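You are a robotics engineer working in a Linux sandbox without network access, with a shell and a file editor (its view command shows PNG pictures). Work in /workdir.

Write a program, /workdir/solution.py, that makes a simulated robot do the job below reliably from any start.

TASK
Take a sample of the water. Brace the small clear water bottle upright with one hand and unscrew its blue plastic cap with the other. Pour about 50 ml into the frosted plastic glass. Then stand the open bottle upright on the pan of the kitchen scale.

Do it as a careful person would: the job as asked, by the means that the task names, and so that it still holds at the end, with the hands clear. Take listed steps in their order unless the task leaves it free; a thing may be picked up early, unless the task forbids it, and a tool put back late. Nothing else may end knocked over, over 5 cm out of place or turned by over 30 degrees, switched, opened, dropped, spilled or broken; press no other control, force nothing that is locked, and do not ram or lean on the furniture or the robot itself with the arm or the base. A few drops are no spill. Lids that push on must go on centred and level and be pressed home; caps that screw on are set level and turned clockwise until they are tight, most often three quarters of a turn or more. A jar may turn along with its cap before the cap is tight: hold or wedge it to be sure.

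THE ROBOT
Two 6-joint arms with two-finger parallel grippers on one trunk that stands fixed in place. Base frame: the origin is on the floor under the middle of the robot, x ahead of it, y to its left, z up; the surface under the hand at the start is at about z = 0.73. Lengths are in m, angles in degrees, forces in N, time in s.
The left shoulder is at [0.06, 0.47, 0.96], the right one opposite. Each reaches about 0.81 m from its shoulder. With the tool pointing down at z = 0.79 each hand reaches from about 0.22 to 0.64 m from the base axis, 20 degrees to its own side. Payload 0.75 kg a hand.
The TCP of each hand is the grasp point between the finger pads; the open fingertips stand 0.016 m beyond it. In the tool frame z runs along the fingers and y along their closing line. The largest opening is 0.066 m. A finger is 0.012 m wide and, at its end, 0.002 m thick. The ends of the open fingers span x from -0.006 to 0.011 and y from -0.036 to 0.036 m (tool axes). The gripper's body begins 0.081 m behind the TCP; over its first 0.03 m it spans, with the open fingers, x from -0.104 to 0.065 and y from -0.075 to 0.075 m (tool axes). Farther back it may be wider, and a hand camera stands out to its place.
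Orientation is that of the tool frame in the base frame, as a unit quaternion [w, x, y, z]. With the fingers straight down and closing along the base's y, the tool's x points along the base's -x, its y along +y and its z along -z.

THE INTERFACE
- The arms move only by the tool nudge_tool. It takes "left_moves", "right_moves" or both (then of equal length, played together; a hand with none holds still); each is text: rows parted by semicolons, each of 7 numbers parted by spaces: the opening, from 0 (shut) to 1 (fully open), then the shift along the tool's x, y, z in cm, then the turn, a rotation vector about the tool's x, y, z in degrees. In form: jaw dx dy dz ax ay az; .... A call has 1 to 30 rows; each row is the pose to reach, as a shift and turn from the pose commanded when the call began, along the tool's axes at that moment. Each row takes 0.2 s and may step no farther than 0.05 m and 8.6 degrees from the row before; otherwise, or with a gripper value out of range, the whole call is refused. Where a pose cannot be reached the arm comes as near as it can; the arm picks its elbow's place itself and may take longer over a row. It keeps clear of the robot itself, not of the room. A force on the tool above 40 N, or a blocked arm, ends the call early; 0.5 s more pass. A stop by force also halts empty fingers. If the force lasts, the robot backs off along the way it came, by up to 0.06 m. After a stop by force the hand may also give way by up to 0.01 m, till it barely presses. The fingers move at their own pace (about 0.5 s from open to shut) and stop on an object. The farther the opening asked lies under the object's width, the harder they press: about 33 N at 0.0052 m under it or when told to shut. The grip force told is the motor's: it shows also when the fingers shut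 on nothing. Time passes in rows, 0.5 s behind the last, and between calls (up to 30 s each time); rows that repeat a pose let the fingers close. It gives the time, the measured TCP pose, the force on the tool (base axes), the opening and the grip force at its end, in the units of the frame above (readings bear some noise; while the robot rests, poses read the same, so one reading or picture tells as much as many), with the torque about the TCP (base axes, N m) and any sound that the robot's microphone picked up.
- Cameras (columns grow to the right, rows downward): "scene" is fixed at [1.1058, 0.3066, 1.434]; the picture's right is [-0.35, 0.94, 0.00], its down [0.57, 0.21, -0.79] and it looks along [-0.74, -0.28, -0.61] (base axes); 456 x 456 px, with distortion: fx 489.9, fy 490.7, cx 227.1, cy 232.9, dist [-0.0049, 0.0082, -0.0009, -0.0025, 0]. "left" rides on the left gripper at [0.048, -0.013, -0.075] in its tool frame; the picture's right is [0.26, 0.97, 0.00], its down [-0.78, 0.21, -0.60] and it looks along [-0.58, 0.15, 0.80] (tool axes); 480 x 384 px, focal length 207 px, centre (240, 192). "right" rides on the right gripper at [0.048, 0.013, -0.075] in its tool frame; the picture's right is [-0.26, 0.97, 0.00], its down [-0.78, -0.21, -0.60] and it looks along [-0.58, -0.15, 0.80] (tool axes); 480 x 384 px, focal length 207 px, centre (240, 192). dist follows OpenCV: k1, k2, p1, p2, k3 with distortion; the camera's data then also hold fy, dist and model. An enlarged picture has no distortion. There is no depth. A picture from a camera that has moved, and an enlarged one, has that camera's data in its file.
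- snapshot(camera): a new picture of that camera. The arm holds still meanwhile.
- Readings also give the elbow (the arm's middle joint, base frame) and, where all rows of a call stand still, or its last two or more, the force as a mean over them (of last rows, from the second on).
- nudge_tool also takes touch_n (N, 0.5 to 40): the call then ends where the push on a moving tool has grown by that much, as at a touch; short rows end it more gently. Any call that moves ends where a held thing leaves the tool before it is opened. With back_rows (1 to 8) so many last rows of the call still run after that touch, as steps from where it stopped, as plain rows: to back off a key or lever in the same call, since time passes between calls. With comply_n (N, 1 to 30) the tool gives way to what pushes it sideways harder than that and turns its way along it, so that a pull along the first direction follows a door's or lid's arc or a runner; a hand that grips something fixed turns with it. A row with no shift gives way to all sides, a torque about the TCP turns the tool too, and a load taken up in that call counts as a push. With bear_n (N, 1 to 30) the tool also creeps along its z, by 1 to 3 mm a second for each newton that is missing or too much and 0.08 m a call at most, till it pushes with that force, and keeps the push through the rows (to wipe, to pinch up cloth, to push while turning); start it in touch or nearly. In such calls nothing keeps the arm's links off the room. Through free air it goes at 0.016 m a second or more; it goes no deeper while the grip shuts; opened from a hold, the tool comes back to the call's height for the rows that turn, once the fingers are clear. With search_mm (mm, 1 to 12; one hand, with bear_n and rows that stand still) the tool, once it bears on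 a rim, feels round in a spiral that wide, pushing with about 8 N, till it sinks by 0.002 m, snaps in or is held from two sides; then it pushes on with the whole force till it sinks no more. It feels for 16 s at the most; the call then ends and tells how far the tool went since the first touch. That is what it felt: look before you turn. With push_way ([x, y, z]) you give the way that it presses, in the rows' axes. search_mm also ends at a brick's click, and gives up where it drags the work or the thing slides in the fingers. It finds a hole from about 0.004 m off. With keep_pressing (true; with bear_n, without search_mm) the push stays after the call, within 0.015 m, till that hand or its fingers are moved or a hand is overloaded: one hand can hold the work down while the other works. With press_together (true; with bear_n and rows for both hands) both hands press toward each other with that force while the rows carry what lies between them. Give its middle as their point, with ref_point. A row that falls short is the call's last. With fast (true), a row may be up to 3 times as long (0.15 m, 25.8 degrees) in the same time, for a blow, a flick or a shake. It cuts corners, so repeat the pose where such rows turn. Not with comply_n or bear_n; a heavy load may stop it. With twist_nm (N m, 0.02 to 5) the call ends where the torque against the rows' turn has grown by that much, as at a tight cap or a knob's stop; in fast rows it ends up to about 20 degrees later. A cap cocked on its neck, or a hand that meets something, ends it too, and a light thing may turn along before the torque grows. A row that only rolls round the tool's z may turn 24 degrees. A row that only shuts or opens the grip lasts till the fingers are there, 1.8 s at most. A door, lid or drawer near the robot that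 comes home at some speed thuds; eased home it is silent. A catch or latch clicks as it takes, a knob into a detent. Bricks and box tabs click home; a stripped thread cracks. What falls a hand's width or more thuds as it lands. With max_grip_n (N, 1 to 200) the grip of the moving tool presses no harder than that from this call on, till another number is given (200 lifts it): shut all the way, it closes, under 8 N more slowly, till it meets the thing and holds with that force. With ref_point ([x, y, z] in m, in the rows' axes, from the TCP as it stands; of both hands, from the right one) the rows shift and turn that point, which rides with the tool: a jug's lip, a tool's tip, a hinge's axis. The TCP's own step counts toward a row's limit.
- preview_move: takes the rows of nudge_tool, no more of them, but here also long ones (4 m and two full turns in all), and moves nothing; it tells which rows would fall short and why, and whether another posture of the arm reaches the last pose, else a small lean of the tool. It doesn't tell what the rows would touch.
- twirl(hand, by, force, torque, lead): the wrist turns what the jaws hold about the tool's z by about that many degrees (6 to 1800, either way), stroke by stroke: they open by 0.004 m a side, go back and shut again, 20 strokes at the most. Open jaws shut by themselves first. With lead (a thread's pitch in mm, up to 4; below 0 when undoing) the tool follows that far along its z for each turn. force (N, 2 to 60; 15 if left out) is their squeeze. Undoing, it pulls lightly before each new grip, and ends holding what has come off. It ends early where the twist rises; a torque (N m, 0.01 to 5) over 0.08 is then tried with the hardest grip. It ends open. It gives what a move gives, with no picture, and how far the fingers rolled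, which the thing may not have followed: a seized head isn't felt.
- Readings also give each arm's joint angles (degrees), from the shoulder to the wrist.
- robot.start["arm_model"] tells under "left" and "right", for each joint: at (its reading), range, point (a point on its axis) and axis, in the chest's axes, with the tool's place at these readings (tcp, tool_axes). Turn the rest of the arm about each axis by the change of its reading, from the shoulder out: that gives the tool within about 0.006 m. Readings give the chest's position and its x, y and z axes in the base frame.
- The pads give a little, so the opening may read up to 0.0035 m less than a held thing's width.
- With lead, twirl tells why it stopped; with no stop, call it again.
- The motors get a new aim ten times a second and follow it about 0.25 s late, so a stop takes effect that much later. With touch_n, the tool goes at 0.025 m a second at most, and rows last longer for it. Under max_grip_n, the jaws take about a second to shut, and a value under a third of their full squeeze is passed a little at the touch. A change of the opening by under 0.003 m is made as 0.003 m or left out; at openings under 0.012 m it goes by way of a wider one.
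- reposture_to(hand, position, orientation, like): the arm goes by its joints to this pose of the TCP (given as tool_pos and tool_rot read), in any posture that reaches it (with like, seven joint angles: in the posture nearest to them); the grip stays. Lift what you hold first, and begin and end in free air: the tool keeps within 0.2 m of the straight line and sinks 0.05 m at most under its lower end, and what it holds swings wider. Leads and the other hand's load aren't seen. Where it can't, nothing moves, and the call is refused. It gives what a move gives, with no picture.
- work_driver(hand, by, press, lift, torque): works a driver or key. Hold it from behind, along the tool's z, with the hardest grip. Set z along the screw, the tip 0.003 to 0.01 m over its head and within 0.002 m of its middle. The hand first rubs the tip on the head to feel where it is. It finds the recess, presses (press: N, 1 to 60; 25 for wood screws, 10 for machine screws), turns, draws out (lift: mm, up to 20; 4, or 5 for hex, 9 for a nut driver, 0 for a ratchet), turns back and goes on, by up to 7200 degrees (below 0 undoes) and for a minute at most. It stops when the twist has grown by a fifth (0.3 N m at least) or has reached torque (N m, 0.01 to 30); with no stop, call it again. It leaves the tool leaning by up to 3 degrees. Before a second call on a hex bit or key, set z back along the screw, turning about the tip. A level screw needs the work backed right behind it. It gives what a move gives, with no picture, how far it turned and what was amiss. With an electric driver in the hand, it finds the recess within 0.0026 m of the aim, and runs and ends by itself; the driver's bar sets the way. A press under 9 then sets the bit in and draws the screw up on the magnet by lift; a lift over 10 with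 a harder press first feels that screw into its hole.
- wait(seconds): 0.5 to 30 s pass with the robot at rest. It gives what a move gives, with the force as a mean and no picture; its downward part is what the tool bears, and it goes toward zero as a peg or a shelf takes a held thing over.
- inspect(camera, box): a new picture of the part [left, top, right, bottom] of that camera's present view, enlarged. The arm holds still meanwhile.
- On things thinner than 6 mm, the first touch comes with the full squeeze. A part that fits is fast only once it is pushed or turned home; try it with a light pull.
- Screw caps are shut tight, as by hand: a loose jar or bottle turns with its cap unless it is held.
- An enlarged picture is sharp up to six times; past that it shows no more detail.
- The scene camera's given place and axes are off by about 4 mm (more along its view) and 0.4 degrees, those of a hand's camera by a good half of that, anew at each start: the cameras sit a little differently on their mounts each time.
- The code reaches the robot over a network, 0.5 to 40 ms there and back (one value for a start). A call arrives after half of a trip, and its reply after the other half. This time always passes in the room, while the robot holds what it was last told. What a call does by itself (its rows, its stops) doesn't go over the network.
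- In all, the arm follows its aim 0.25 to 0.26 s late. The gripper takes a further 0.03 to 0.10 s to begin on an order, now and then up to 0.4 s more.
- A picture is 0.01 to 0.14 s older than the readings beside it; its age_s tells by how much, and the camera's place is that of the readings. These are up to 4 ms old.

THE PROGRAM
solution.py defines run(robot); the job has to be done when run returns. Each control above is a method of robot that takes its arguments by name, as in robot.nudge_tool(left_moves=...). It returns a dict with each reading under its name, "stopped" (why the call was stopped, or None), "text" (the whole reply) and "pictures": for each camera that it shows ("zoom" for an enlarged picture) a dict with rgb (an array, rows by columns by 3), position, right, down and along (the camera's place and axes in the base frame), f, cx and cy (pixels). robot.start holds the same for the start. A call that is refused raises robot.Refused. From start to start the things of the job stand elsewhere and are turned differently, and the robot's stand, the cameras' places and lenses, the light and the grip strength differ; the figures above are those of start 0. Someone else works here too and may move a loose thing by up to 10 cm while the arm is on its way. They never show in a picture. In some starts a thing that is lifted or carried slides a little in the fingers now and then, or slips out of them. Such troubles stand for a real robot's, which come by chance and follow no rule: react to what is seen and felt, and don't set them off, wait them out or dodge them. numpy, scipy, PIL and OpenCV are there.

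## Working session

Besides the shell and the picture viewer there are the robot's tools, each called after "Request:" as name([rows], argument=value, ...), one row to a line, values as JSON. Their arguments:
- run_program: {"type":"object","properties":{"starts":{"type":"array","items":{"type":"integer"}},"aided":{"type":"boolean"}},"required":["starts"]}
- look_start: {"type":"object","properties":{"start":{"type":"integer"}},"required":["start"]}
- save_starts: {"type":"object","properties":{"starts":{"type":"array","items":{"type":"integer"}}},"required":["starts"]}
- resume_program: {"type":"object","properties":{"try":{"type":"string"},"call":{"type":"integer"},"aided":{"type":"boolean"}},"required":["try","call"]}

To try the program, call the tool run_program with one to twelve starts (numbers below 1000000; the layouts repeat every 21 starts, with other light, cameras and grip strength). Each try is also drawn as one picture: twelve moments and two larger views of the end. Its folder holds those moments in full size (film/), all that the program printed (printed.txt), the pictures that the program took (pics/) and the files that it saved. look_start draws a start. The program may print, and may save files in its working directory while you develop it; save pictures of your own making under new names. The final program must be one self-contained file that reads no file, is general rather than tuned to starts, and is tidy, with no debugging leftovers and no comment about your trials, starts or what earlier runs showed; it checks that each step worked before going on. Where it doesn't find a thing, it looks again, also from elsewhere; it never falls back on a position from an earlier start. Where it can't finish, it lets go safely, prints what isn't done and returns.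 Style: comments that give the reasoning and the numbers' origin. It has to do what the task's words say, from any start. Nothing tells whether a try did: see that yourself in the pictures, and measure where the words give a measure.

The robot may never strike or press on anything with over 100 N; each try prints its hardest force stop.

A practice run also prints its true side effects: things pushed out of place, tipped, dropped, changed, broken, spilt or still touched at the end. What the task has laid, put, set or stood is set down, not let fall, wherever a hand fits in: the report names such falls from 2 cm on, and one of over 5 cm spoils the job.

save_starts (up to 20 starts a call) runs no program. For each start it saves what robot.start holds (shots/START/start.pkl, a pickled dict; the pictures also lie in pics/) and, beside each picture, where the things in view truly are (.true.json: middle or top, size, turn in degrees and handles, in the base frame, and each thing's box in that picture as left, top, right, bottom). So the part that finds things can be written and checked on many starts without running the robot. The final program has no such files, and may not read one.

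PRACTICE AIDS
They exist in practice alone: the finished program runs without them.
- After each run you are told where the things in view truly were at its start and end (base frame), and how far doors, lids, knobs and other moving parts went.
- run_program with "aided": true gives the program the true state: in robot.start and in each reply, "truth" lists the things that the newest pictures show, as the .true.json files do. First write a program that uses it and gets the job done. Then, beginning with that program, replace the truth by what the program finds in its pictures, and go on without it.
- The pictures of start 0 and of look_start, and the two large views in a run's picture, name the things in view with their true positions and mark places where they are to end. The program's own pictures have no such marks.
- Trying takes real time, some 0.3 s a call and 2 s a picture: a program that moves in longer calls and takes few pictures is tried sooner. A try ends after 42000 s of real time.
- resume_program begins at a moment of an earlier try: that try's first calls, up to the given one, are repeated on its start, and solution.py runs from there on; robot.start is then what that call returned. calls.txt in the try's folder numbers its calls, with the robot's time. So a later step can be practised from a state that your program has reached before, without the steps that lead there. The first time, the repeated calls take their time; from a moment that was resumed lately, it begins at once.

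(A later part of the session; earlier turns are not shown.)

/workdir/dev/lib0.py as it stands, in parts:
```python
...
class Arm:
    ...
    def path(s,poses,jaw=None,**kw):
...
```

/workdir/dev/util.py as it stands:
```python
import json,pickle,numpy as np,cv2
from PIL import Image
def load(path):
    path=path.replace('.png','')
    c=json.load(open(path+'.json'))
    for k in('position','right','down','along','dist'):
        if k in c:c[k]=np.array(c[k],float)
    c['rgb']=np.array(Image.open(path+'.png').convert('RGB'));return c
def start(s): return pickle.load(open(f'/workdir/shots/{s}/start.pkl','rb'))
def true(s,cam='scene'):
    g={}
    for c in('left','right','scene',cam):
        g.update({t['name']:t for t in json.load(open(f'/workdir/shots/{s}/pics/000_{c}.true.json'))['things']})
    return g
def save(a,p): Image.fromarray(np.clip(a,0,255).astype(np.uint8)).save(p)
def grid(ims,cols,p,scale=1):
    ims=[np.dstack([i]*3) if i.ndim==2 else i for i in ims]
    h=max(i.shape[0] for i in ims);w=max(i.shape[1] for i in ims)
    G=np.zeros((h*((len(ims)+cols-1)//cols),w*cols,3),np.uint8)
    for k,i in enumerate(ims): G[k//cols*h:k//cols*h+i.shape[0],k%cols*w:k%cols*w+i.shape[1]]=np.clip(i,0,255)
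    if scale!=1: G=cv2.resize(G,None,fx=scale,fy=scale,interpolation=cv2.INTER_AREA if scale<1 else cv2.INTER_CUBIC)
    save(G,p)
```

View /tmp/m.png

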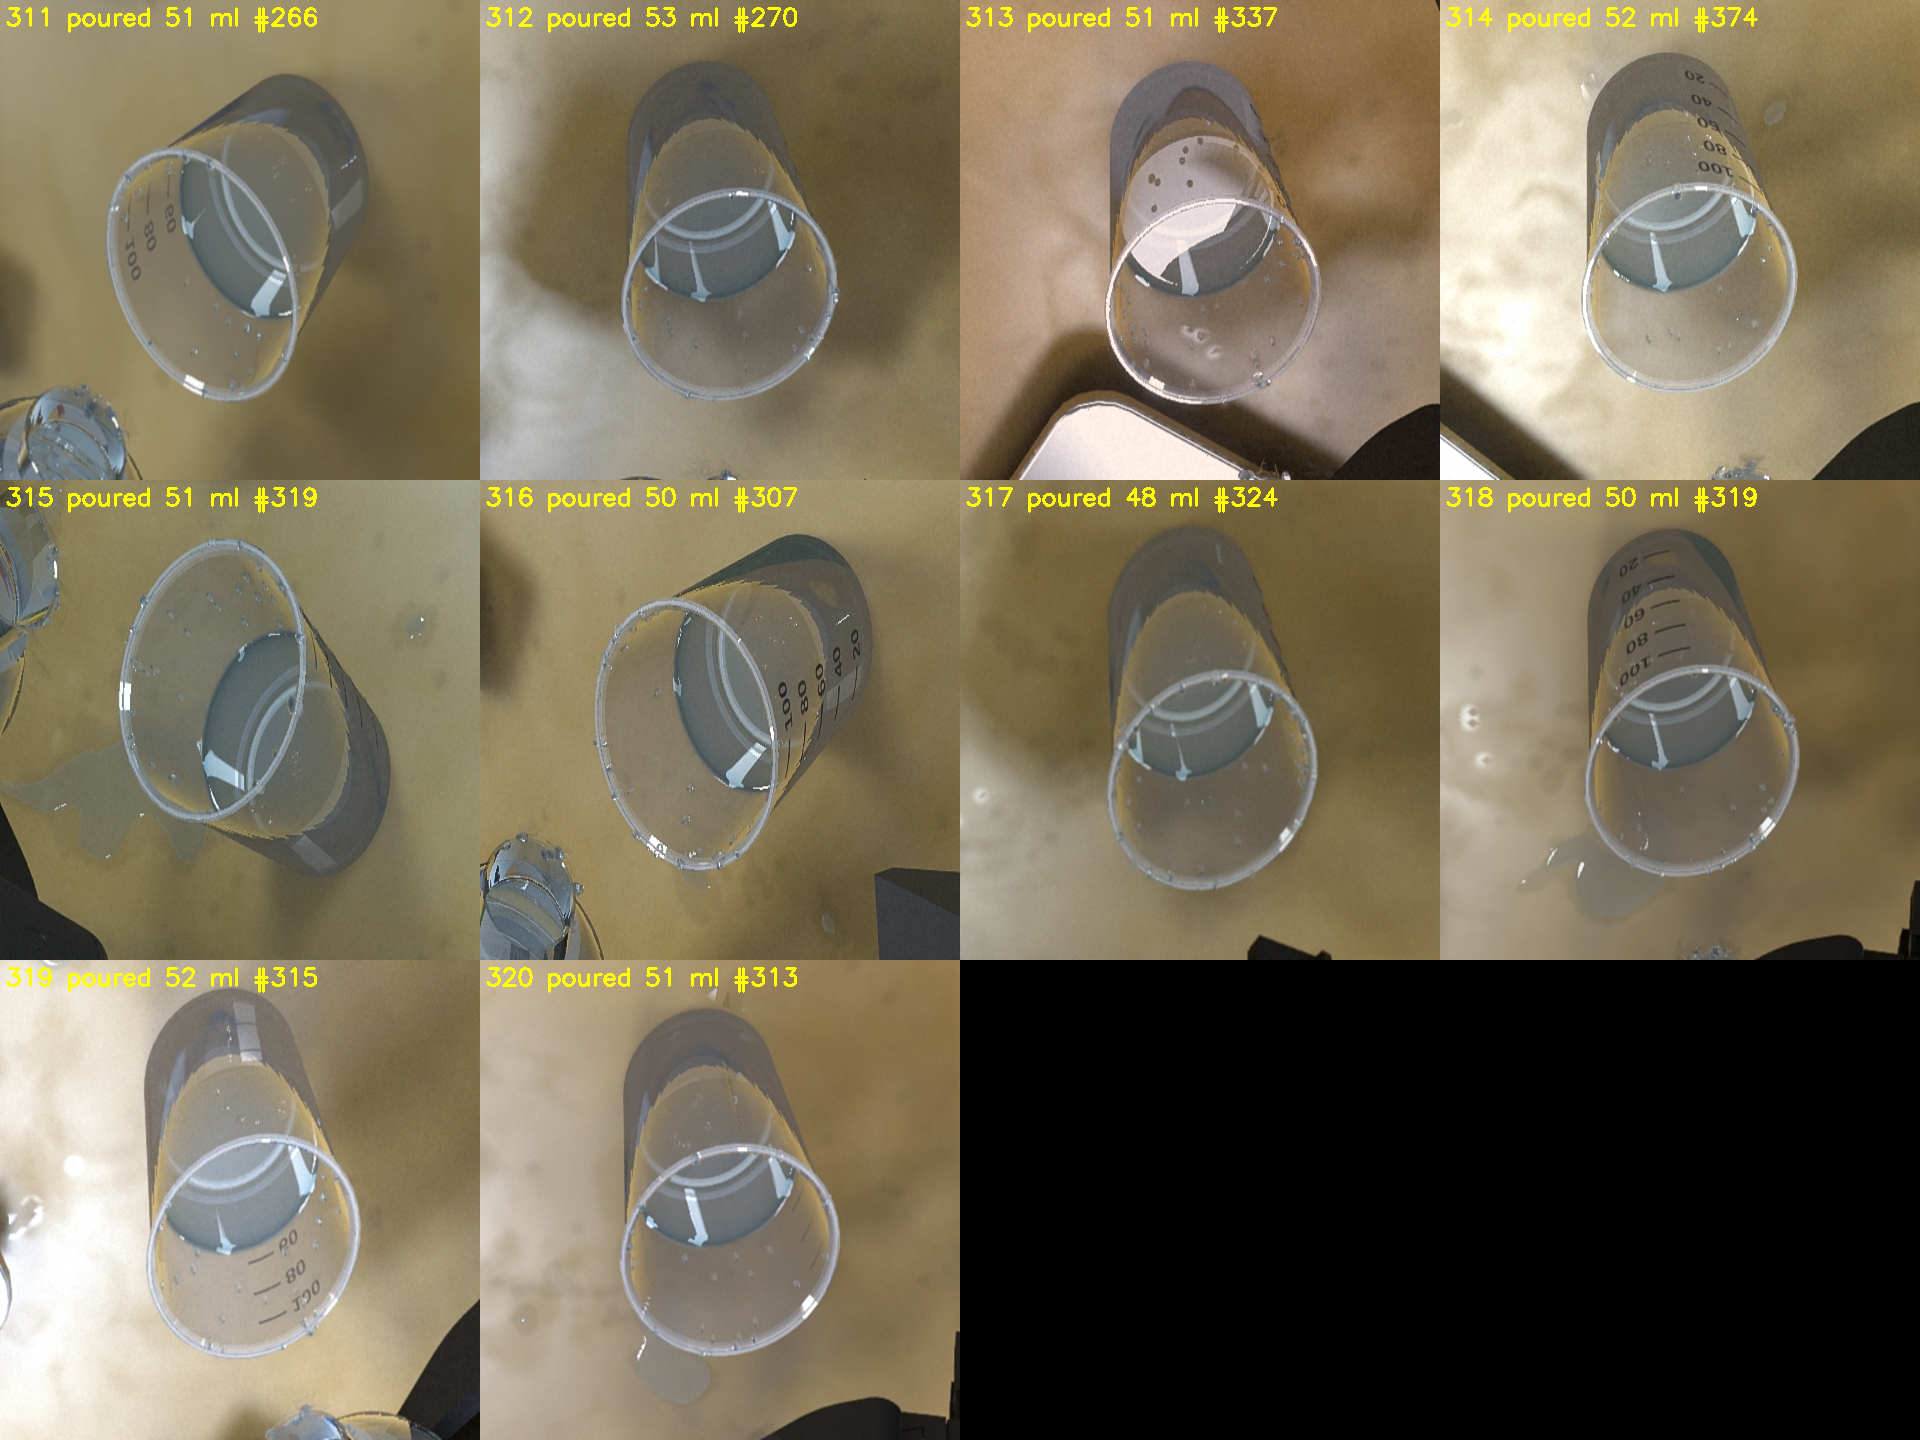

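View /tmp/e.png

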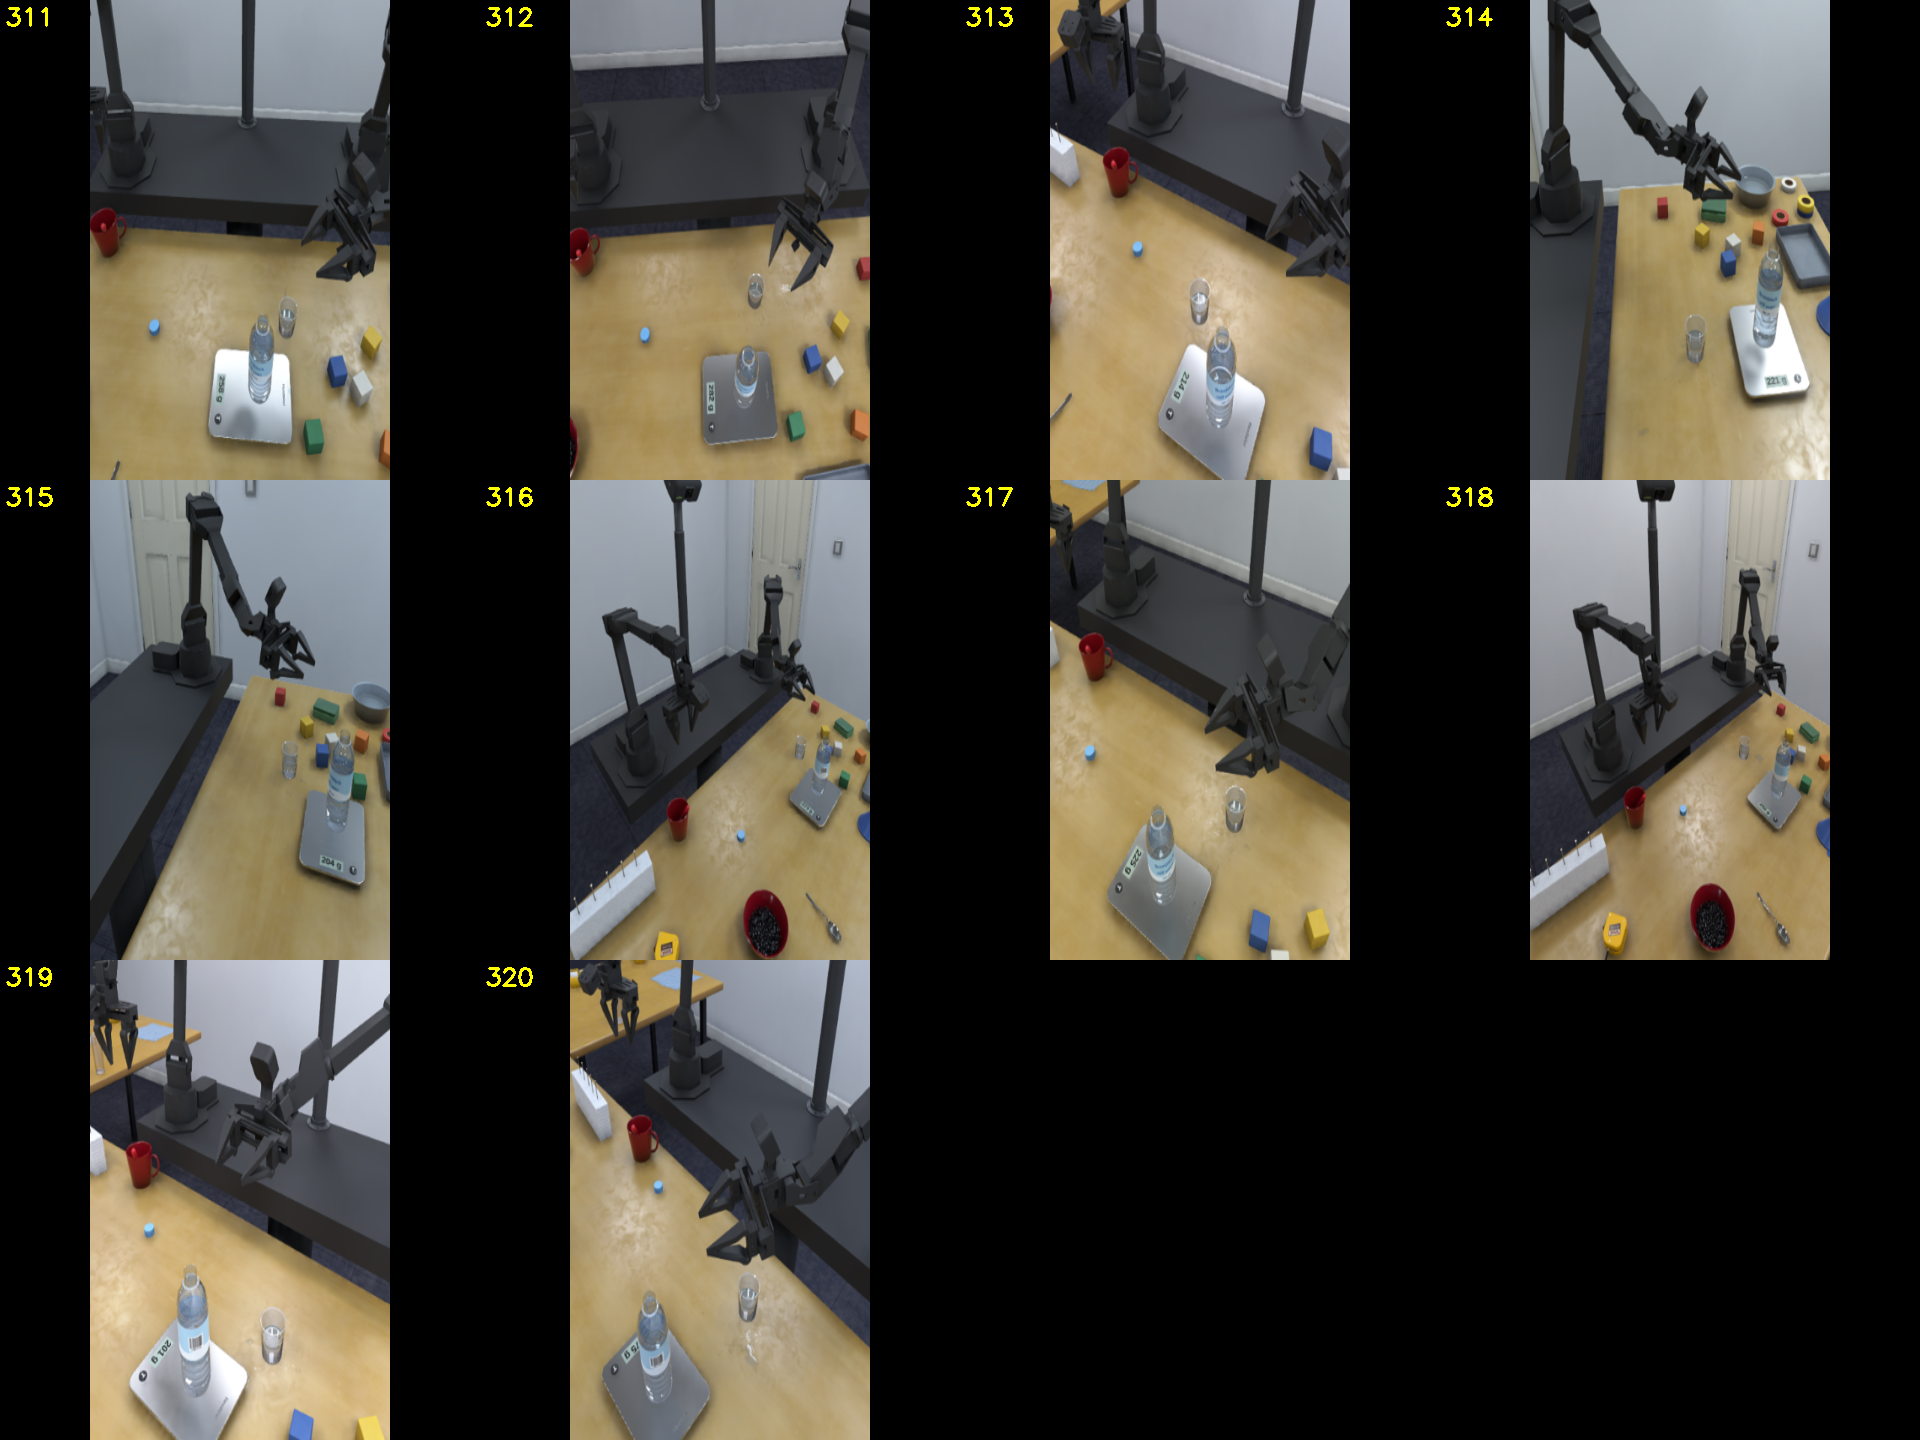

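View /workdir/runs/055_start319/film.png

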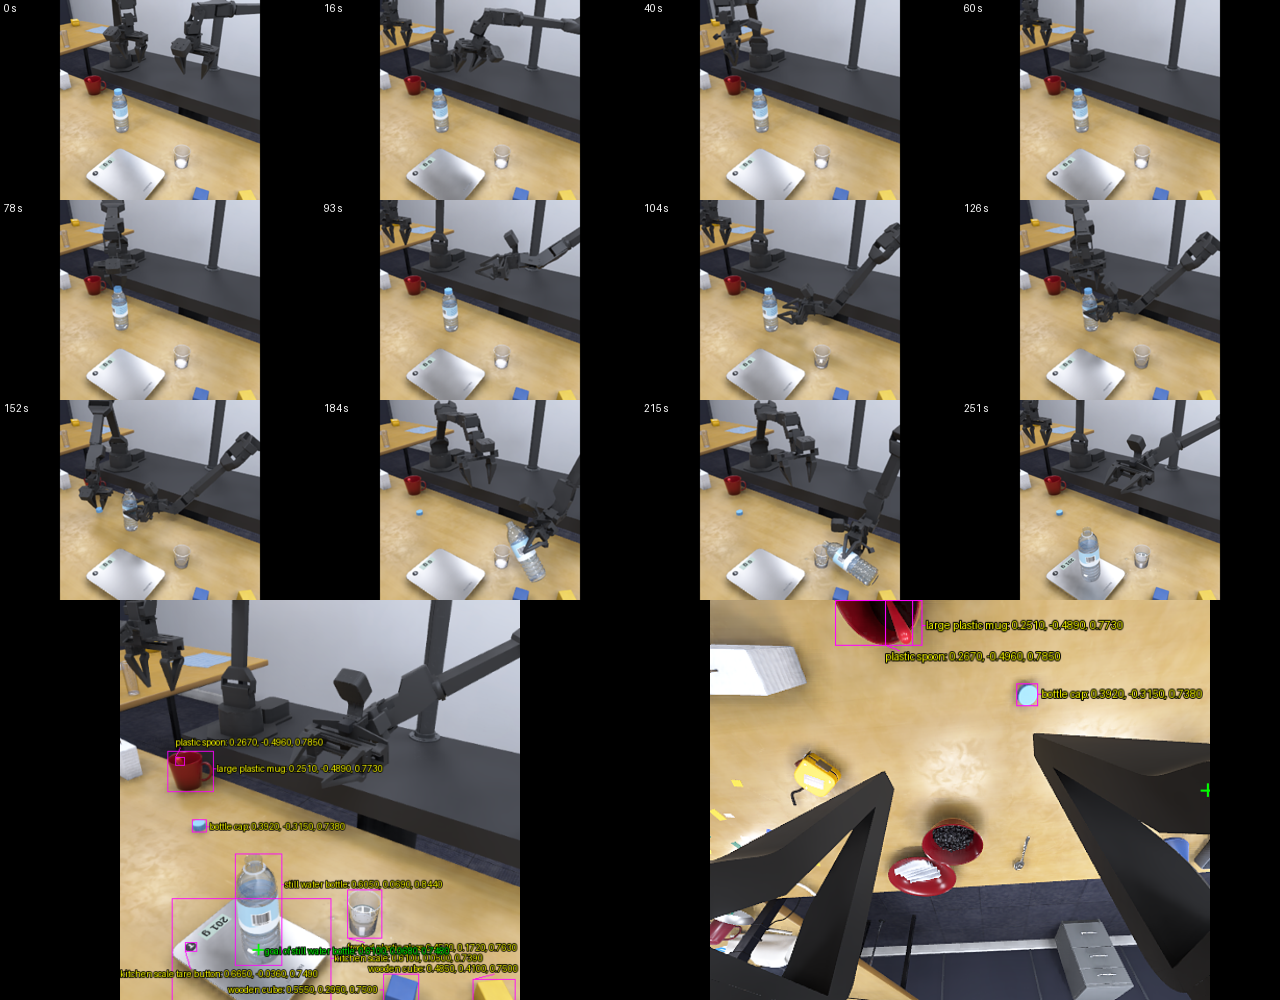

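```bash
cd /workdir && ls src dev && wc -l src/* && cat > /tmp/seq.py <<'EOF'
import sys,glob,json,cv2,numpy as np; sys.path.insert(0,'dev')
from util import grid
d=sys.argv[1]
fs=sorted(glob.glob(d+'/pics/*_zoom.json'),key=lambda f:int(f.split('/')[-1].split('_')[0]))
pos=[np.array(json.load(open(f))['position']) for f in fs]
cnt=[sum(np.linalg.norm(p-q)<0.01 for q in pos) for p in pos]
g=pos[int(np.argmax(cnt))]
sel=[f for f,p in zip(fs,pos) if np.linalg.norm(p-g)<0.01]
print(len(sel),[f.split('/')[-1][:3] for f in sel])
a,b,s=(int(x) for x in sys.argv[2:5])
ims=[]
for f in sel[a:b:s]:
    im=cv2.imread(f[:-5]+'.png')
    if im is None: continue
    im=cv2.resize(im,(320,320))[...,::-1].copy()
    cv2.putText(im,f.split('/')[-1][:3],(5,20),0,.6,(255,255,0),2); ims.append(im)
grid(ims,6,'/tmp/s.png',1.0)
EOF
python /tmp/seq.py runs/055_start315 0 200 2
python - <<'EOF'
import cv2,numpy as np
a=[cv2.imread(f'/workdir/runs/055_start{n}/film.png')[600:,:] for n in (314,315)]
cv2.imwrite('/tmp/c.png',np.vstack(a))
EOF
```

```text
dev:
__pycache__
build.sh
cal.txt
cands.pkl
cands2.pkl
capc.pkl
cling.py
dump.py
ed.py
final_candidate1.py
final_candidate2.py
g.sh
hard.py
last.py
lib0.py
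lib1.py
lift_exp.py
m0.png
m12.png
main.py
mont.py
pour0.py
probe.py
rest.py
resume.py
state.pkl
summ.py
t1.py
t10.py
t11.py
t12.py
t13.py
t14.py
t15.py
t16.py
t17.py
t18.py
t19.py
t2.py
t20.py
t21.py
t22.py
t23.py
t24.py
t25.py
t26.py
t27.py
t3.py
t30.py
t31.py
t32.py
t33.py
t34.py
t35.py
t36.py
t37.py
t38.py
t39.py
t4.py
t40.py
t41.py
t42.py
t43.py
t44.py
t45.py
t46.py
t47.py
t48.py
t49.py
t5.py
t50.py
t51.py
t52.py
t6.py
t7.py
t8.py
t9.py
util.py
v.png
v2.png
vg.py
vm.py
wrap.py

src:
a_head.py
b_see.py
c_arm.py
d_cal.py
e_bench.py
f_water.py
g_job.py
   89 src/a_head.py
  313 src/b_see.py
  231 src/c_arm.py
  144 src/d_cal.py
  234 src/e_bench.py
  207 src/f_water.py
  608 src/g_job.py
 1826 total
106 ['151', '154', '156', '157', '160', '161', '164', '165', '168', '169', '172', '173', '176', '177', '181', '182', '185', '186', '189', '190', '193', '194', '197', '198', '201', '202', '205', '206', '209', '210', '213', '214', '217', '218', '221', '223', '226', '227', '230', '231', '234', '235', '238', '239', '242', '243', '246', '247', '250', '251', '254', '255', '258', '259', '262', '263', '267', '268', '269', '270', '271', '272', '273', '275', '276', '277', '278', '279', '280', '281', '282', '283', '285', '286', '287', '288', '289', '290', '291', '292', '293', '294', '295', '296', '297', '298', '299', '300', '301', '302', '303', '304', '305', '306', '307', '308', '309', '310', '311', '312', '313', '314', '315', '317', '318', '319']
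```

View /tmp/s.png

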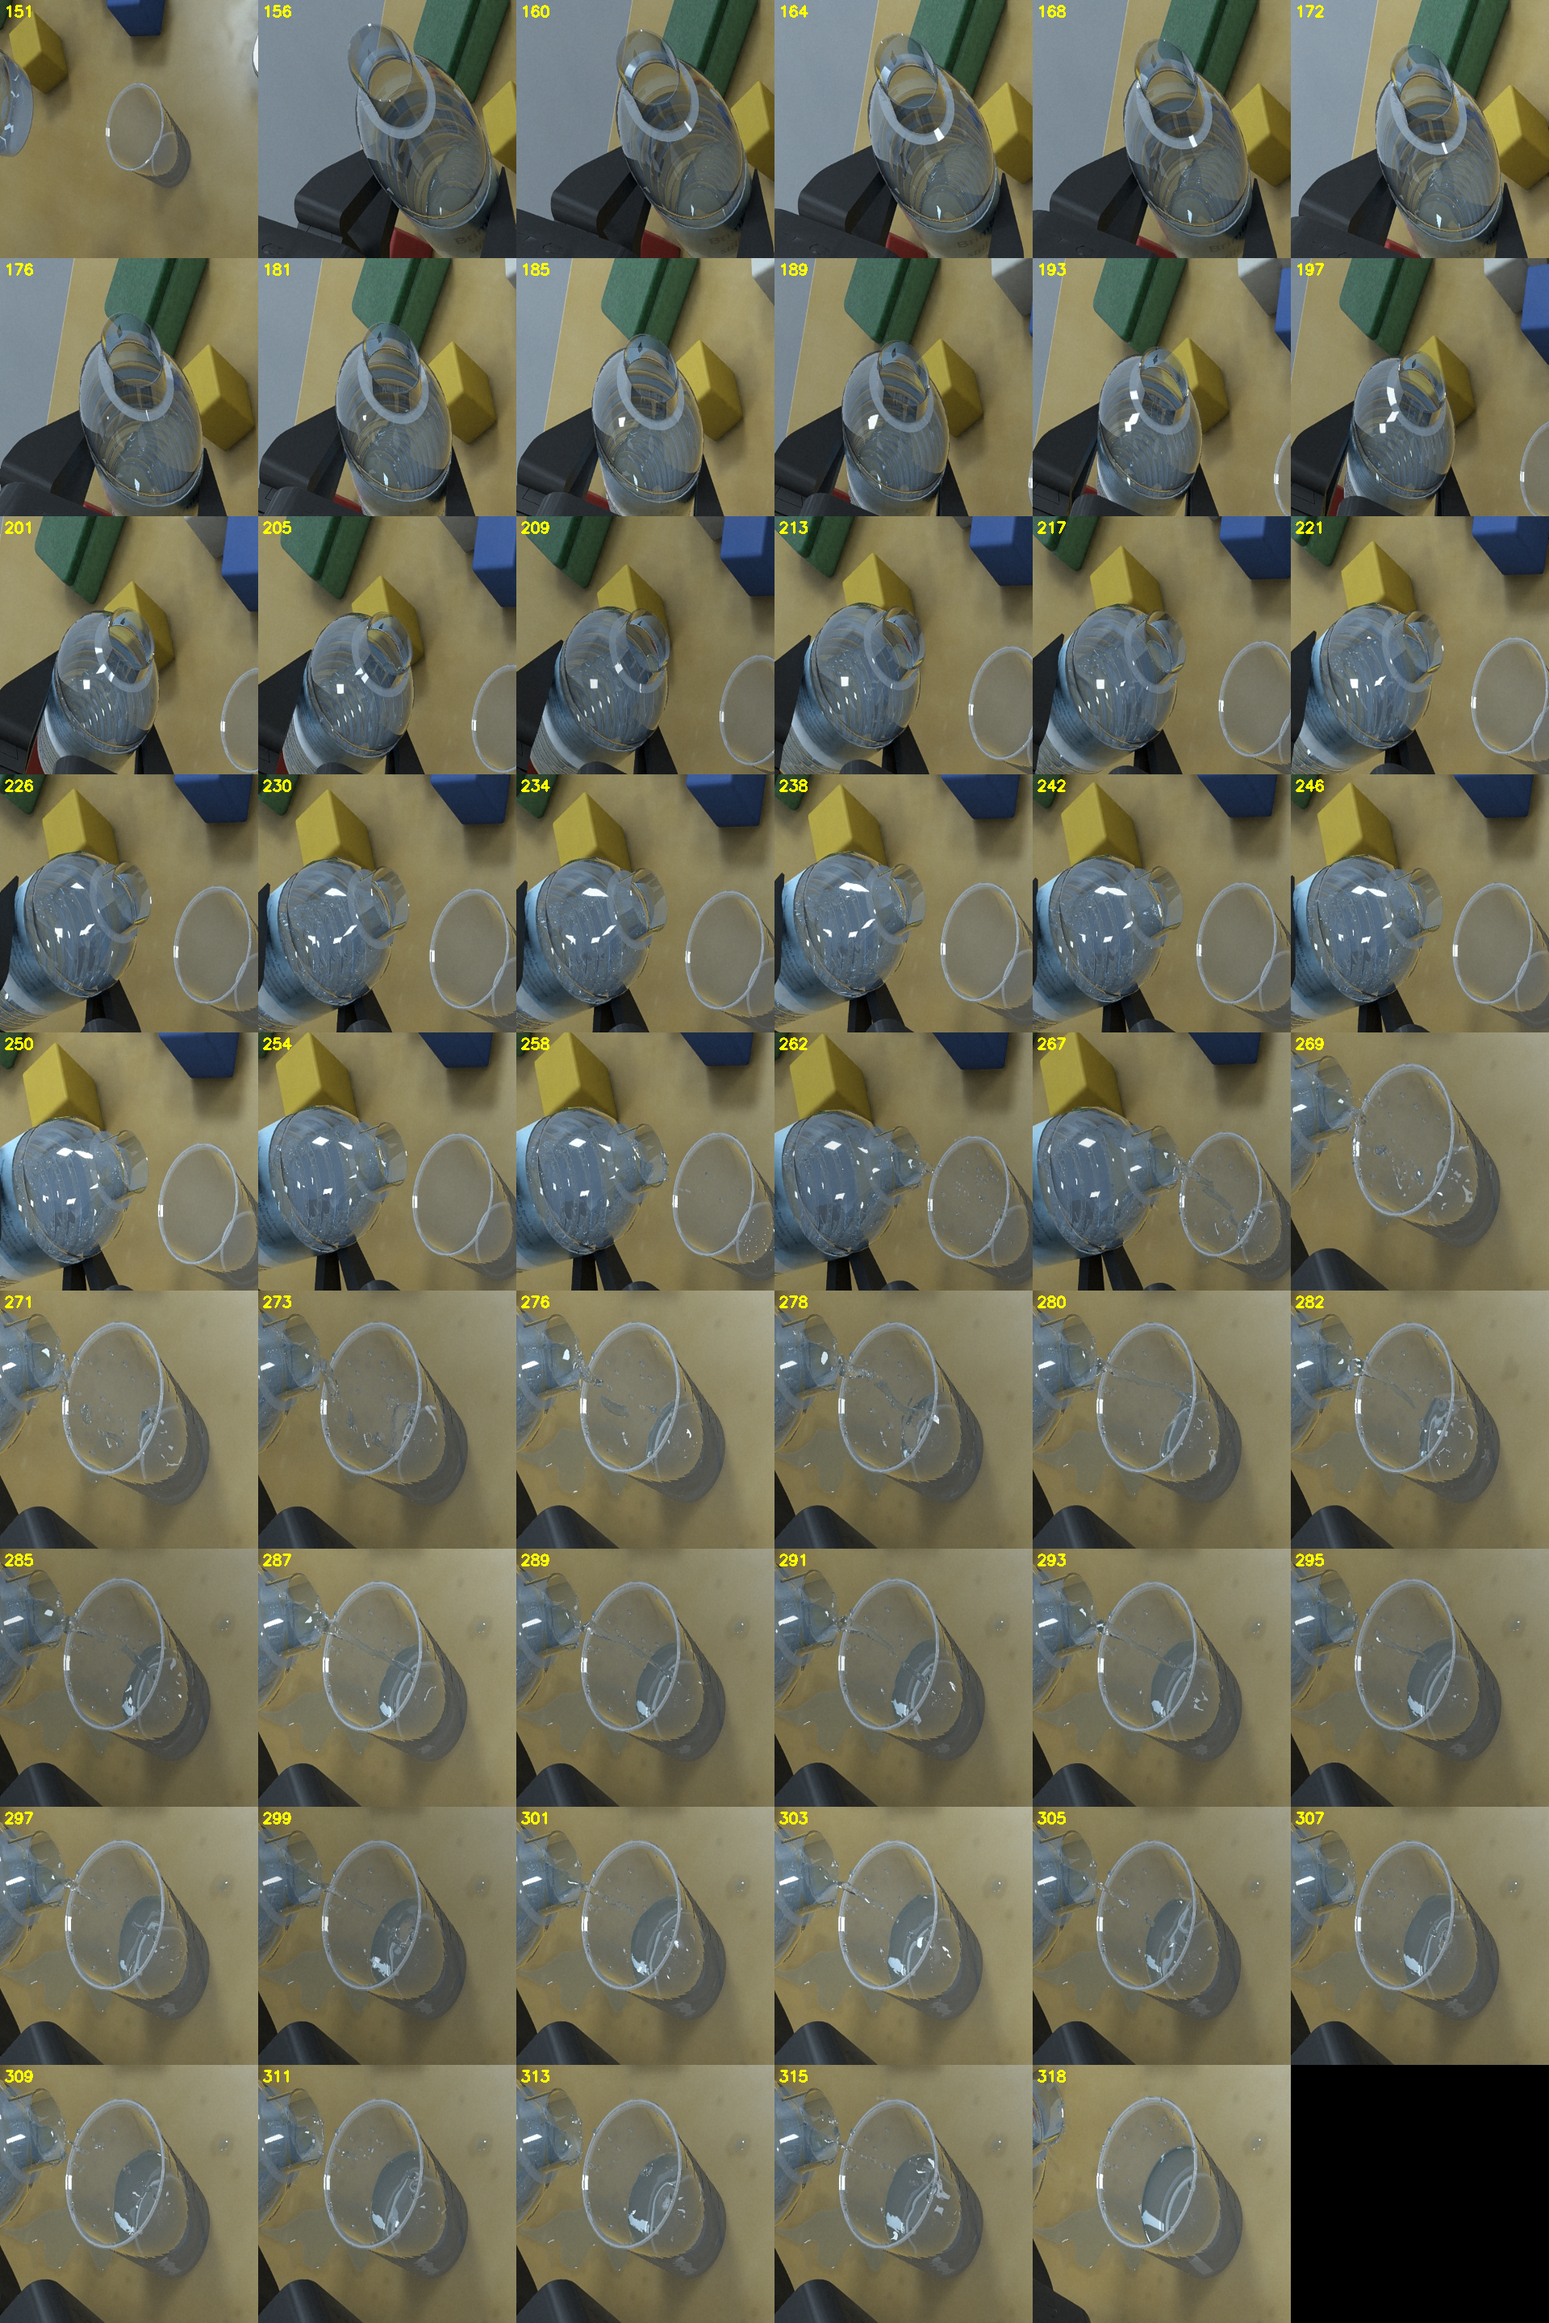

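View /tmp/c.png

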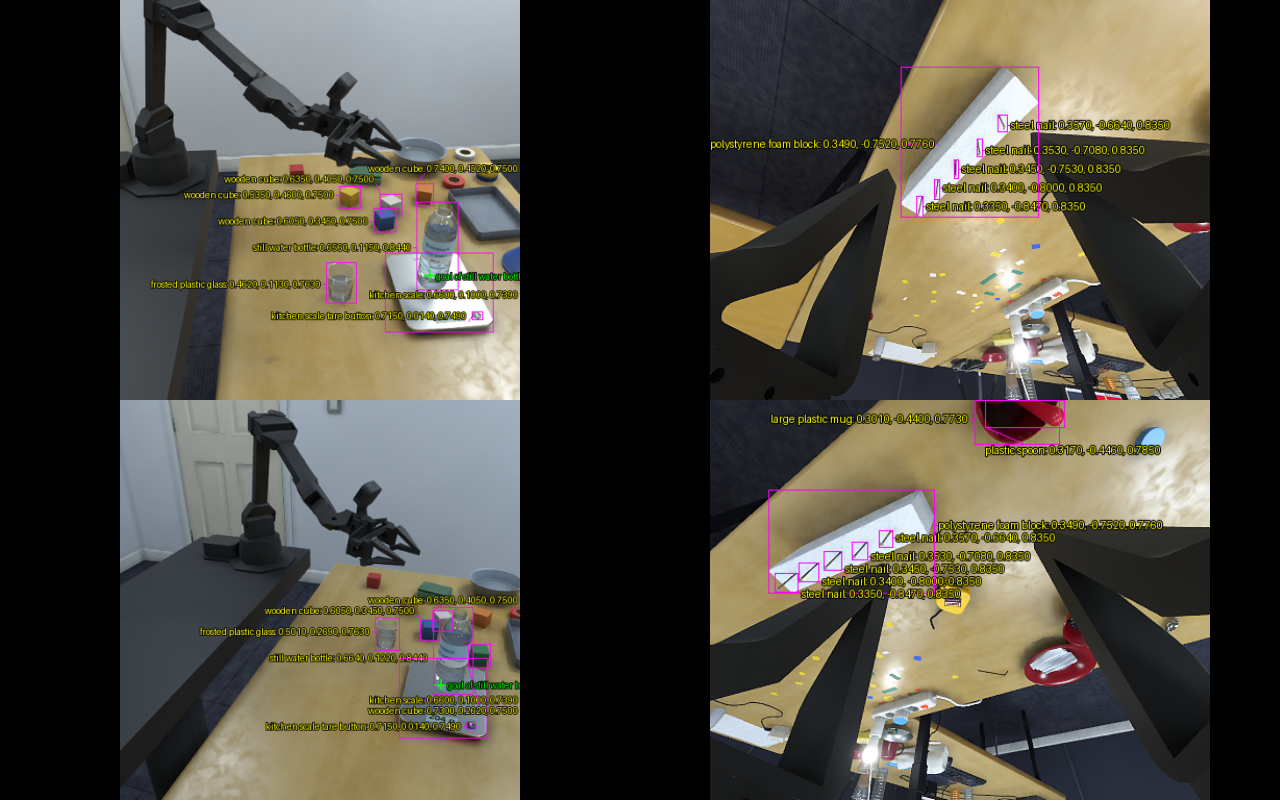

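```bash
cd /workdir && ls runs/055_start314/pics | grep -E "scene|right" | grep png | tr '\n' ' '; echo; cat src/a_head.py; cat src/f_water.py
```

```text
000_right.png 000_scene.png 029_right.png 030_scene.png 086_right.png 093_right.png 099_right.png 197_right.png 
"""Take a water sample: open the bottle, pour 50 ml into the glass, stand the bottle on the scale.

The left hand braces, pours and sets down, because only it reaches both the glass and the scale.
The right hand unscrews the cap and then lends its camera to watch the water rise. Lengths are in
m, volumes in ml, and angles in degrees except for joint angles and rotation vectors (radians).
"""
import collections
import contextlib
import copy
import itertools
import time

import cv2
import numpy as np
from scipy.ndimage import binary_opening, correlate1d, median_filter
from scipy.optimize import least_squares
from scipy.spatial import cKDTree
from scipy.spatial.transform import Rotation

SAMPLE_ML = 50.0
TABLE = 0.73
UP = np.array([0.0, 0.0, 1.0])

# Sizes of the things, measured on the things themselves; heights count from each one's foot.
BOTTLE_RADIUS, BOTTLE_HEIGHT, MOUTH_RADIUS = 0.031, 0.192, 0.012
FLANGE_RADIUS, FLANGE_HEIGHT = 0.0159, 0.177  # the ring on the neck, under the cap
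CAP_RADIUS, CAP_HEIGHT, CAP_MIDDLE = 0.015, 0.0155, 0.188
LABEL_RADIUS, LABEL_HEIGHT, LABEL_MIDDLE = 0.0306, 0.054, 0.101
GLASS_RIM_RADIUS, GLASS_FOOT_RADIUS, GLASS_HEIGHT = 0.0283, 0.0235, 0.0655
SCALE_WIDTH, SCALE_LENGTH, SCALE_HEIGHT = 0.17, 0.22, 0.018
PAN_SHIFT = 0.018  # the pan's middle lies this far from the scale's, away from the display

# The level at which each thing is sighted: the cap's middle, the glass's rim, the scale's top.
LEVEL = {"cap": TABLE + CAP_MIDDLE, "glass": TABLE + GLASS_HEIGHT, "scale": TABLE + SCALE_HEIGHT}

# Middle and half size of the stretch of table that the hands can reach.
REACH_MIDDLE, REACH_HALF = np.array([0.5, 0.0]), np.array([0.33, 0.55])


class Unfinished(Exception):
    """A step failed for good."""


# ---------------------------------------------------------------------------------- geometry

def unit(vector):
    return vector / np.linalg.norm(vector, axis=-1, keepdims=True)


def rotation(vector):
    return cv2.Rodrigues(np.asarray(vector, float))[0]


def rotation_vector(matrix):
    return Rotation.from_matrix(matrix).as_rotvec()


def heading(azimuth):
    """The level unit vector that points this many degrees left of straight ahead."""
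    return np.array([np.cos(np.radians(azimuth)), np.sin(np.radians(azimuth)), 0.0])


def azimuth_of(vector):
    return np.degrees(np.arctan2(vector[1], vector[0]))


def tool_axes(azimuth, pitch):
    """A tool that points along a heading, pitched down, with its closing line level."""
    y = heading(azimuth + 90)
    z = heading(azimuth) * np.cos(np.radians(pitch)) - UP * np.sin(np.radians(pitch))
    return np.column_stack([np.cross(y, z), y, z])


def ring(radius, height=0.0, count=48):
    angles = np.linspace(0, 2 * np.pi, count, endpoint=False)
    return np.column_stack([radius * np.cos(angles), radius * np.sin(angles), np.full(count, height)])


def level_grid(middle, half, height, cell):
    """Points on a level plane, indexed [along x, along y]."""
    half = np.broadcast_to(half, 2)
    x, y = (np.arange(middle[i] - half[i], middle[i] + half[i], cell) for i in (0, 1))
    return np.stack(np.broadcast_arrays(x[:, None], y[None, :], height), axis=-1)


def gap_on_table(a, b):
    return np.linalg.norm((a - b)[..., :2], axis=-1)


# ---------------------------------------------------------------------------------- the held bottle

class Hold:
    """Where the bottle sits in the left hand, in the tool's axes, followed by the print on its label.

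    Between the pads it can only slide along x and z, tip about y, and spin. The label's teal field
    tells surely but roughly how far it has slid; small marks in the print then tell the rest.
    """

    SINKING = np.array([0.85, 1.05, -0.023])  # how the label seems to sink with the slides, and with a radian of tip

    def __init__(self, bench, foot):
        self.bench, self.gap, self.firm = bench, bench.left.gap, True
        self.change, self.mouth_trim = np.zeros(3), np.zeros(3)
        place, axes = bench.left.pose()
        self.foot, self.axis = (foot - place) @ axes, UP @ axes
        self.first_axis, self.middle = self.axis, self.foot + LABEL_MIDDLE * self.axis
        self.fine, self.coarse = self.unrolled(0.045, 62, 0.0002), self.unrolled(0.075, 47, 0.001)
        self.marks = self.traits = self.field = None

    def unrolled(self, reach, spread, cell):
        """The wall that faces the camera, in square cells from the label's middle: print slides on it unchanged."""
        side = unit(np.cross(self.axis, self.bench.left.eye - self.middle))
        angles = np.arange(-np.radians(spread), np.radians(spread), cell / LABEL_RADIUS)[:, None]
        return np.arange(-reach, reach, cell)[:, None, None] * self.axis + LABEL_RADIUS * (
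            np.cos(angles) * np.cross(side, self.axis) + np.sin(angles) * side)

    def look(self):
        """A picture of the left camera, placed in the tool's axes."""
        view = self.bench.snapshot("left")
        place, axes = self.bench.left.pose(view.joints)
        view.position, view.axes = (view.position - place) @ axes, axes.T @ view.axes
        return view

    def marks_in(self, view):
        """Small marks on the unrolled wall and their looks. The blue print shows best in red."""
        red = sample(view.logs()[..., 0], view.project(self.middle + self.fine))
        ink = np.uint8(np.clip(128 + 250 * (red - cv2.GaussianBlur(red, (0, 0), 14)), 0, 255))
        keys, traits = cv2.SIFT_create(contrastThreshold=0.01).detectAndCompute(ink, None)
        return sample(self.fine, np.array([[key.pt for key in keys]]) + 0.5)[0], traits

    def field_in(self, view):
        """How the teal changes up the wall, with the letters wiped out. Glints run upright and add little."""
        logs = sample(view.logs(1.0), view.project(self.middle + self.coarse))
        teal = cv2.morphologyEx(logs[..., 1] - logs[..., 0], cv2.MORPH_OPEN, np.ones((3, 3), np.uint8))
        return np.gradient(cv2.GaussianBlur(teal, (0, 0), 2.5), axis=0) * view.shows(self.middle + self.coarse)

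    def remember(self):
        """Note the label's looks before the first lift, when the cap no longer tints the shoulder."""
        view = self.look()
        marks, traits = self.marks_in(view)
        printed = np.abs(marks @ self.axis) < LABEL_HEIGHT / 2 - 0.002
        self.marks, self.traits = marks[printed], traits[printed]
        self.field = self.field_in(view)[45:-45, 6:-6].copy()  # leaves room for 45 mm of slide and 11 degrees of spin

    def sunk_in(self, view):
        return 0.001 * (45 - np.argmax(cv2.matchTemplate(self.field_in(view), self.field, cv2.TM_CCORR).max(axis=1)))

    def measure(self, view, sunk):
        """Slide along x and z, tip and spin since the grip; None if too few marks are found again.

        The small print repeats every 11 mm, so a mark has to have sunk about as far as the field.
        """
        marks, traits = self.marks_in(view)
        pairs = [(best.queryIdx, best.trainIdx) for best, second in cv2.BFMatcher().knnMatch(self.traits, traits, 2)
                 if best.distance < 0.8 * second.distance
                 and abs((self.marks[best.queryIdx] - marks[best.trainIdx]) @ self.first_axis - sunk) < 0.006]
        if len(pairs) < 8:
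            return None
        before, now = self.marks[np.array(pairs)[:, 0]], marks[np.array(pairs)[:, 1]]
        shifts = now - before
        agree = max(np.linalg.norm(shifts[:, None] - shifts, axis=-1) < 0.004, key=np.sum)
        if agree.sum() < 8:
            return None

        def misses(change):
            turned = before[agree] @ (rotation([0, change[2], 0]) @ rotation(change[3] * self.first_axis)).T
            pixels = view.project(self.middle + [change[0], 0, change[1]] + turned)
            # What the marks leave open is drawn toward no change: a pixel counts as 3 mm or 3 degrees.
            return np.append(pixels - view.project(self.middle + now[agree]), change[1:] / [0.003, 0.05, 0.2])

        return least_squares(misses, [np.median(shifts[agree, 0]), 0, 0, 0], x_scale=[1e-3, 1e-3, 0.03, 0.03],
                             loss="cauchy").x

    def update(self):
        """Look at the seat. Small slides leave it firm; from 15 mm on the pads come near the shoulder."""
        if self.marks is None:
            self.remember()
            return
        gap, view = self.bench.left.gap, self.look()
        sunk = self.sunk_in(view)
        change = self.measure(view, sunk)
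        if gap < self.gap - 0.004:
            # The pads have come onto the shoulder, which begins 30 mm above them, or onto the neck.
            self.change = np.array([np.interp(gap, (2 * MOUTH_RADIUS, self.gap), (0.06, 0.025)), 0.0, 0.0])
        elif change is not None and abs(change[:3] @ self.SINKING - sunk) < 0.005:
            self.change = change[:3]
        else:  # the field does not bear the marks out, and by itself tells only of a slide
            self.change[0] += sunk - self.change @ self.SINKING
        self.firm &= np.hypot(*self.change[:2]) < 0.015 and abs(self.change[2]) < np.radians(13)
        self.axis = rotation([0, self.change[2], 0]) @ self.first_axis
        self.foot = self.middle + [self.change[0], 0, self.change[1]] - LABEL_MIDDLE * self.axis

    def mouth(self):
        return self.foot + BOTTLE_HEIGHT * self.axis + self.mouth_trim

    def sight_mouth(self):
        """Put the mouth where the right camera sees it, or else leave that to the label.

        The label, which the grip squashes, tells little of a tip, and 6 degrees move the mouth by 1 cm.
        """
        place, axes = self.bench.left.pose()
        mouth = place + axes @ self.mouth()
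        view = self.bench.close_up("right", mouth, 0.055)
        seen, score = (mouth, 0.0) if view is None else match_mouth(view, mouth, axes @ self.axis)
        if score > 0.28:
            # The likeliest shift onto that line of sight: the label may be 8 mm off along x and z, the hand 2 mm.
            spread, across = np.array([0.008, 0.002, 0.008]), np.cross(np.eye(3), unit(seen - view.position) @ axes)
            miss = (seen - mouth) @ axes + self.mouth_trim
            self.mouth_trim = spread * np.linalg.lstsq(across * spread, across @ miss, rcond=1e-6)[0]


# ---------------------------------------------------------------------------------- the water

# The glass's floor and its printed marks: ml, and height above its foot.
MARK_ML, MARK_HEIGHT = (0, 20, 40, 60, 80, 100), (0.002, 0.0148, 0.0266, 0.0377, 0.0481, 0.0579)
THIN_STREAM = 7.0  # ml a second in a stream that just shows


class Gauge:
    """Reads the water on the glass's far wall, which the right camera sees through the opening.

    Water turns whatever is behind it bluer, by 0.3 in log colour, while shade and exposure leave
    the ratio of blue to red alone. So each picture is compared with one of the dry glass. A glare
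    on the table comes and goes by as much when the bottle tips, but only water has sharp edges.
    """

    HEIGHTS = np.arange(0.002, 0.054, 0.0005)

    def __init__(self, bench):
        self.bench, self.volume = bench, 0.0
        # The dry pictures are renewed as the bottle comes near; the oldest is from before any drop.
        self.dry, self.readings = collections.deque(maxlen=4), []
        self.rim = self.wall = self.open = self.latest = self.still = None

    def aim(self):
        """Take up the glass from where the right camera is now."""
        self.rim = self.bench.where("glass")
        eye = self.bench.outlook("right").position - self.rim
        heights, angles = self.HEIGHTS[:, None], np.radians(azimuth_of(-eye) + np.arange(-56, 57, 2))
        radius = np.interp(heights, (0, GLASS_HEIGHT), (GLASS_FOOT_RADIUS, GLASS_RIM_RADIUS)) - 0.0007
        self.wall = np.stack(np.broadcast_arrays(
            radius * np.cos(angles), radius * np.sin(angles), heights - GLASS_HEIGHT), axis=-1)
        at_rim = self.wall + (eye - self.wall) * self.wall[..., 2:] / (self.wall[..., 2:] - eye[2])
        self.open = np.linalg.norm(at_rim, axis=-1) < GLASS_RIM_RADIUS - 0.002
        # With water in the glass there is no dry picture to be had, and the plain colours must do.
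        self.dry.extend([self.look()[0] * (self.volume < 10)] * self.dry.maxlen)
        self.still = None

    def look(self):
        """How blue the far wall is, and the time of that picture."""
        for _ in range(2):
            view = self.bench.close_up("right", self.rim - UP * 0.02, 0.055)
            taken = self.bench.now - view.age
            rim, score = fit_glass(view, self.rim)
            if score > 0.45 and gap_on_table(rim, self.bench.where("glass")) < 0.012:
                self.rim, logs = rim, sample(view.logs(1.0), view.project(rim + self.wall))
                return logs[..., 2] - logs[..., 0], taken
        raise Interrupted("the glass has moved or is hidden")

    def measure(self):
        """Note the ml in the glass; tells whether a stream runs into it."""
        self.latest, taken = self.look()
        rows = self.open.sum(axis=1) >= 12
        blue = np.average((self.latest - self.dry[0])[rows], axis=1, weights=self.open[rows])
        # 5 mm below a line against 5 mm above it: glare gives up to 0.08, waves blur water's 0.3 to 0.1.
        edges = correlate1d(blue, np.repeat([0.1, -0.1], 10), mode="nearest")
        top = np.argmax(edges) if edges.max() > (0.05 if self.volume > 10 else 0.11) else 0
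        self.volume = np.interp(self.HEIGHTS[rows][top - 1], MARK_HEIGHT, MARK_ML) if top else 0.0
        # A stream is a narrow band in most rows above; drops that an earlier pour has left are none.
        change = self.latest - (self.dry[0] if self.still is None else self.still)
        above = ((change - median_filter(change, (1, 21)) > 0.07) & self.open)[rows].sum(axis=1)[top + 8:]
        running = len(above) < 3 or np.percentile(above, 30) >= 3
        self.readings.append((taken, self.volume))
        if self.volume < 3 and not running:
            self.dry.append(self.latest)
        return running

    def read(self):
        """The ml in the glass and the ml a second that come; medians over 2.4 s pass over waves and glints."""
        running, now = self.measure(), self.bench.now
        recent = [reading for reading in self.readings if reading[0] > now - 2.4]
        flow = np.median([(late[1] - early[1]) / (late[0] - early[0]) for early, late in
                          itertools.combinations(recent, 2) if late[0] > early[0] + 0.4] or [0.0])
        volume = np.median([volume + flow * (now - taken) for taken, volume in recent[-5:]])
        return volume, max(flow, running * (THIN_STREAM if len(recent) < 4 else 1.0))

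    def at_rest(self):
        """The ml in the glass once the waves have died down."""
        self.readings, self.volume = [], 0.0
        for seconds in (0.8, 0.2, 0.2):
            self.bench.pause(seconds)
            self.measure()
        self.still = self.latest
        return np.median(np.array(self.readings)[:, 1])
```

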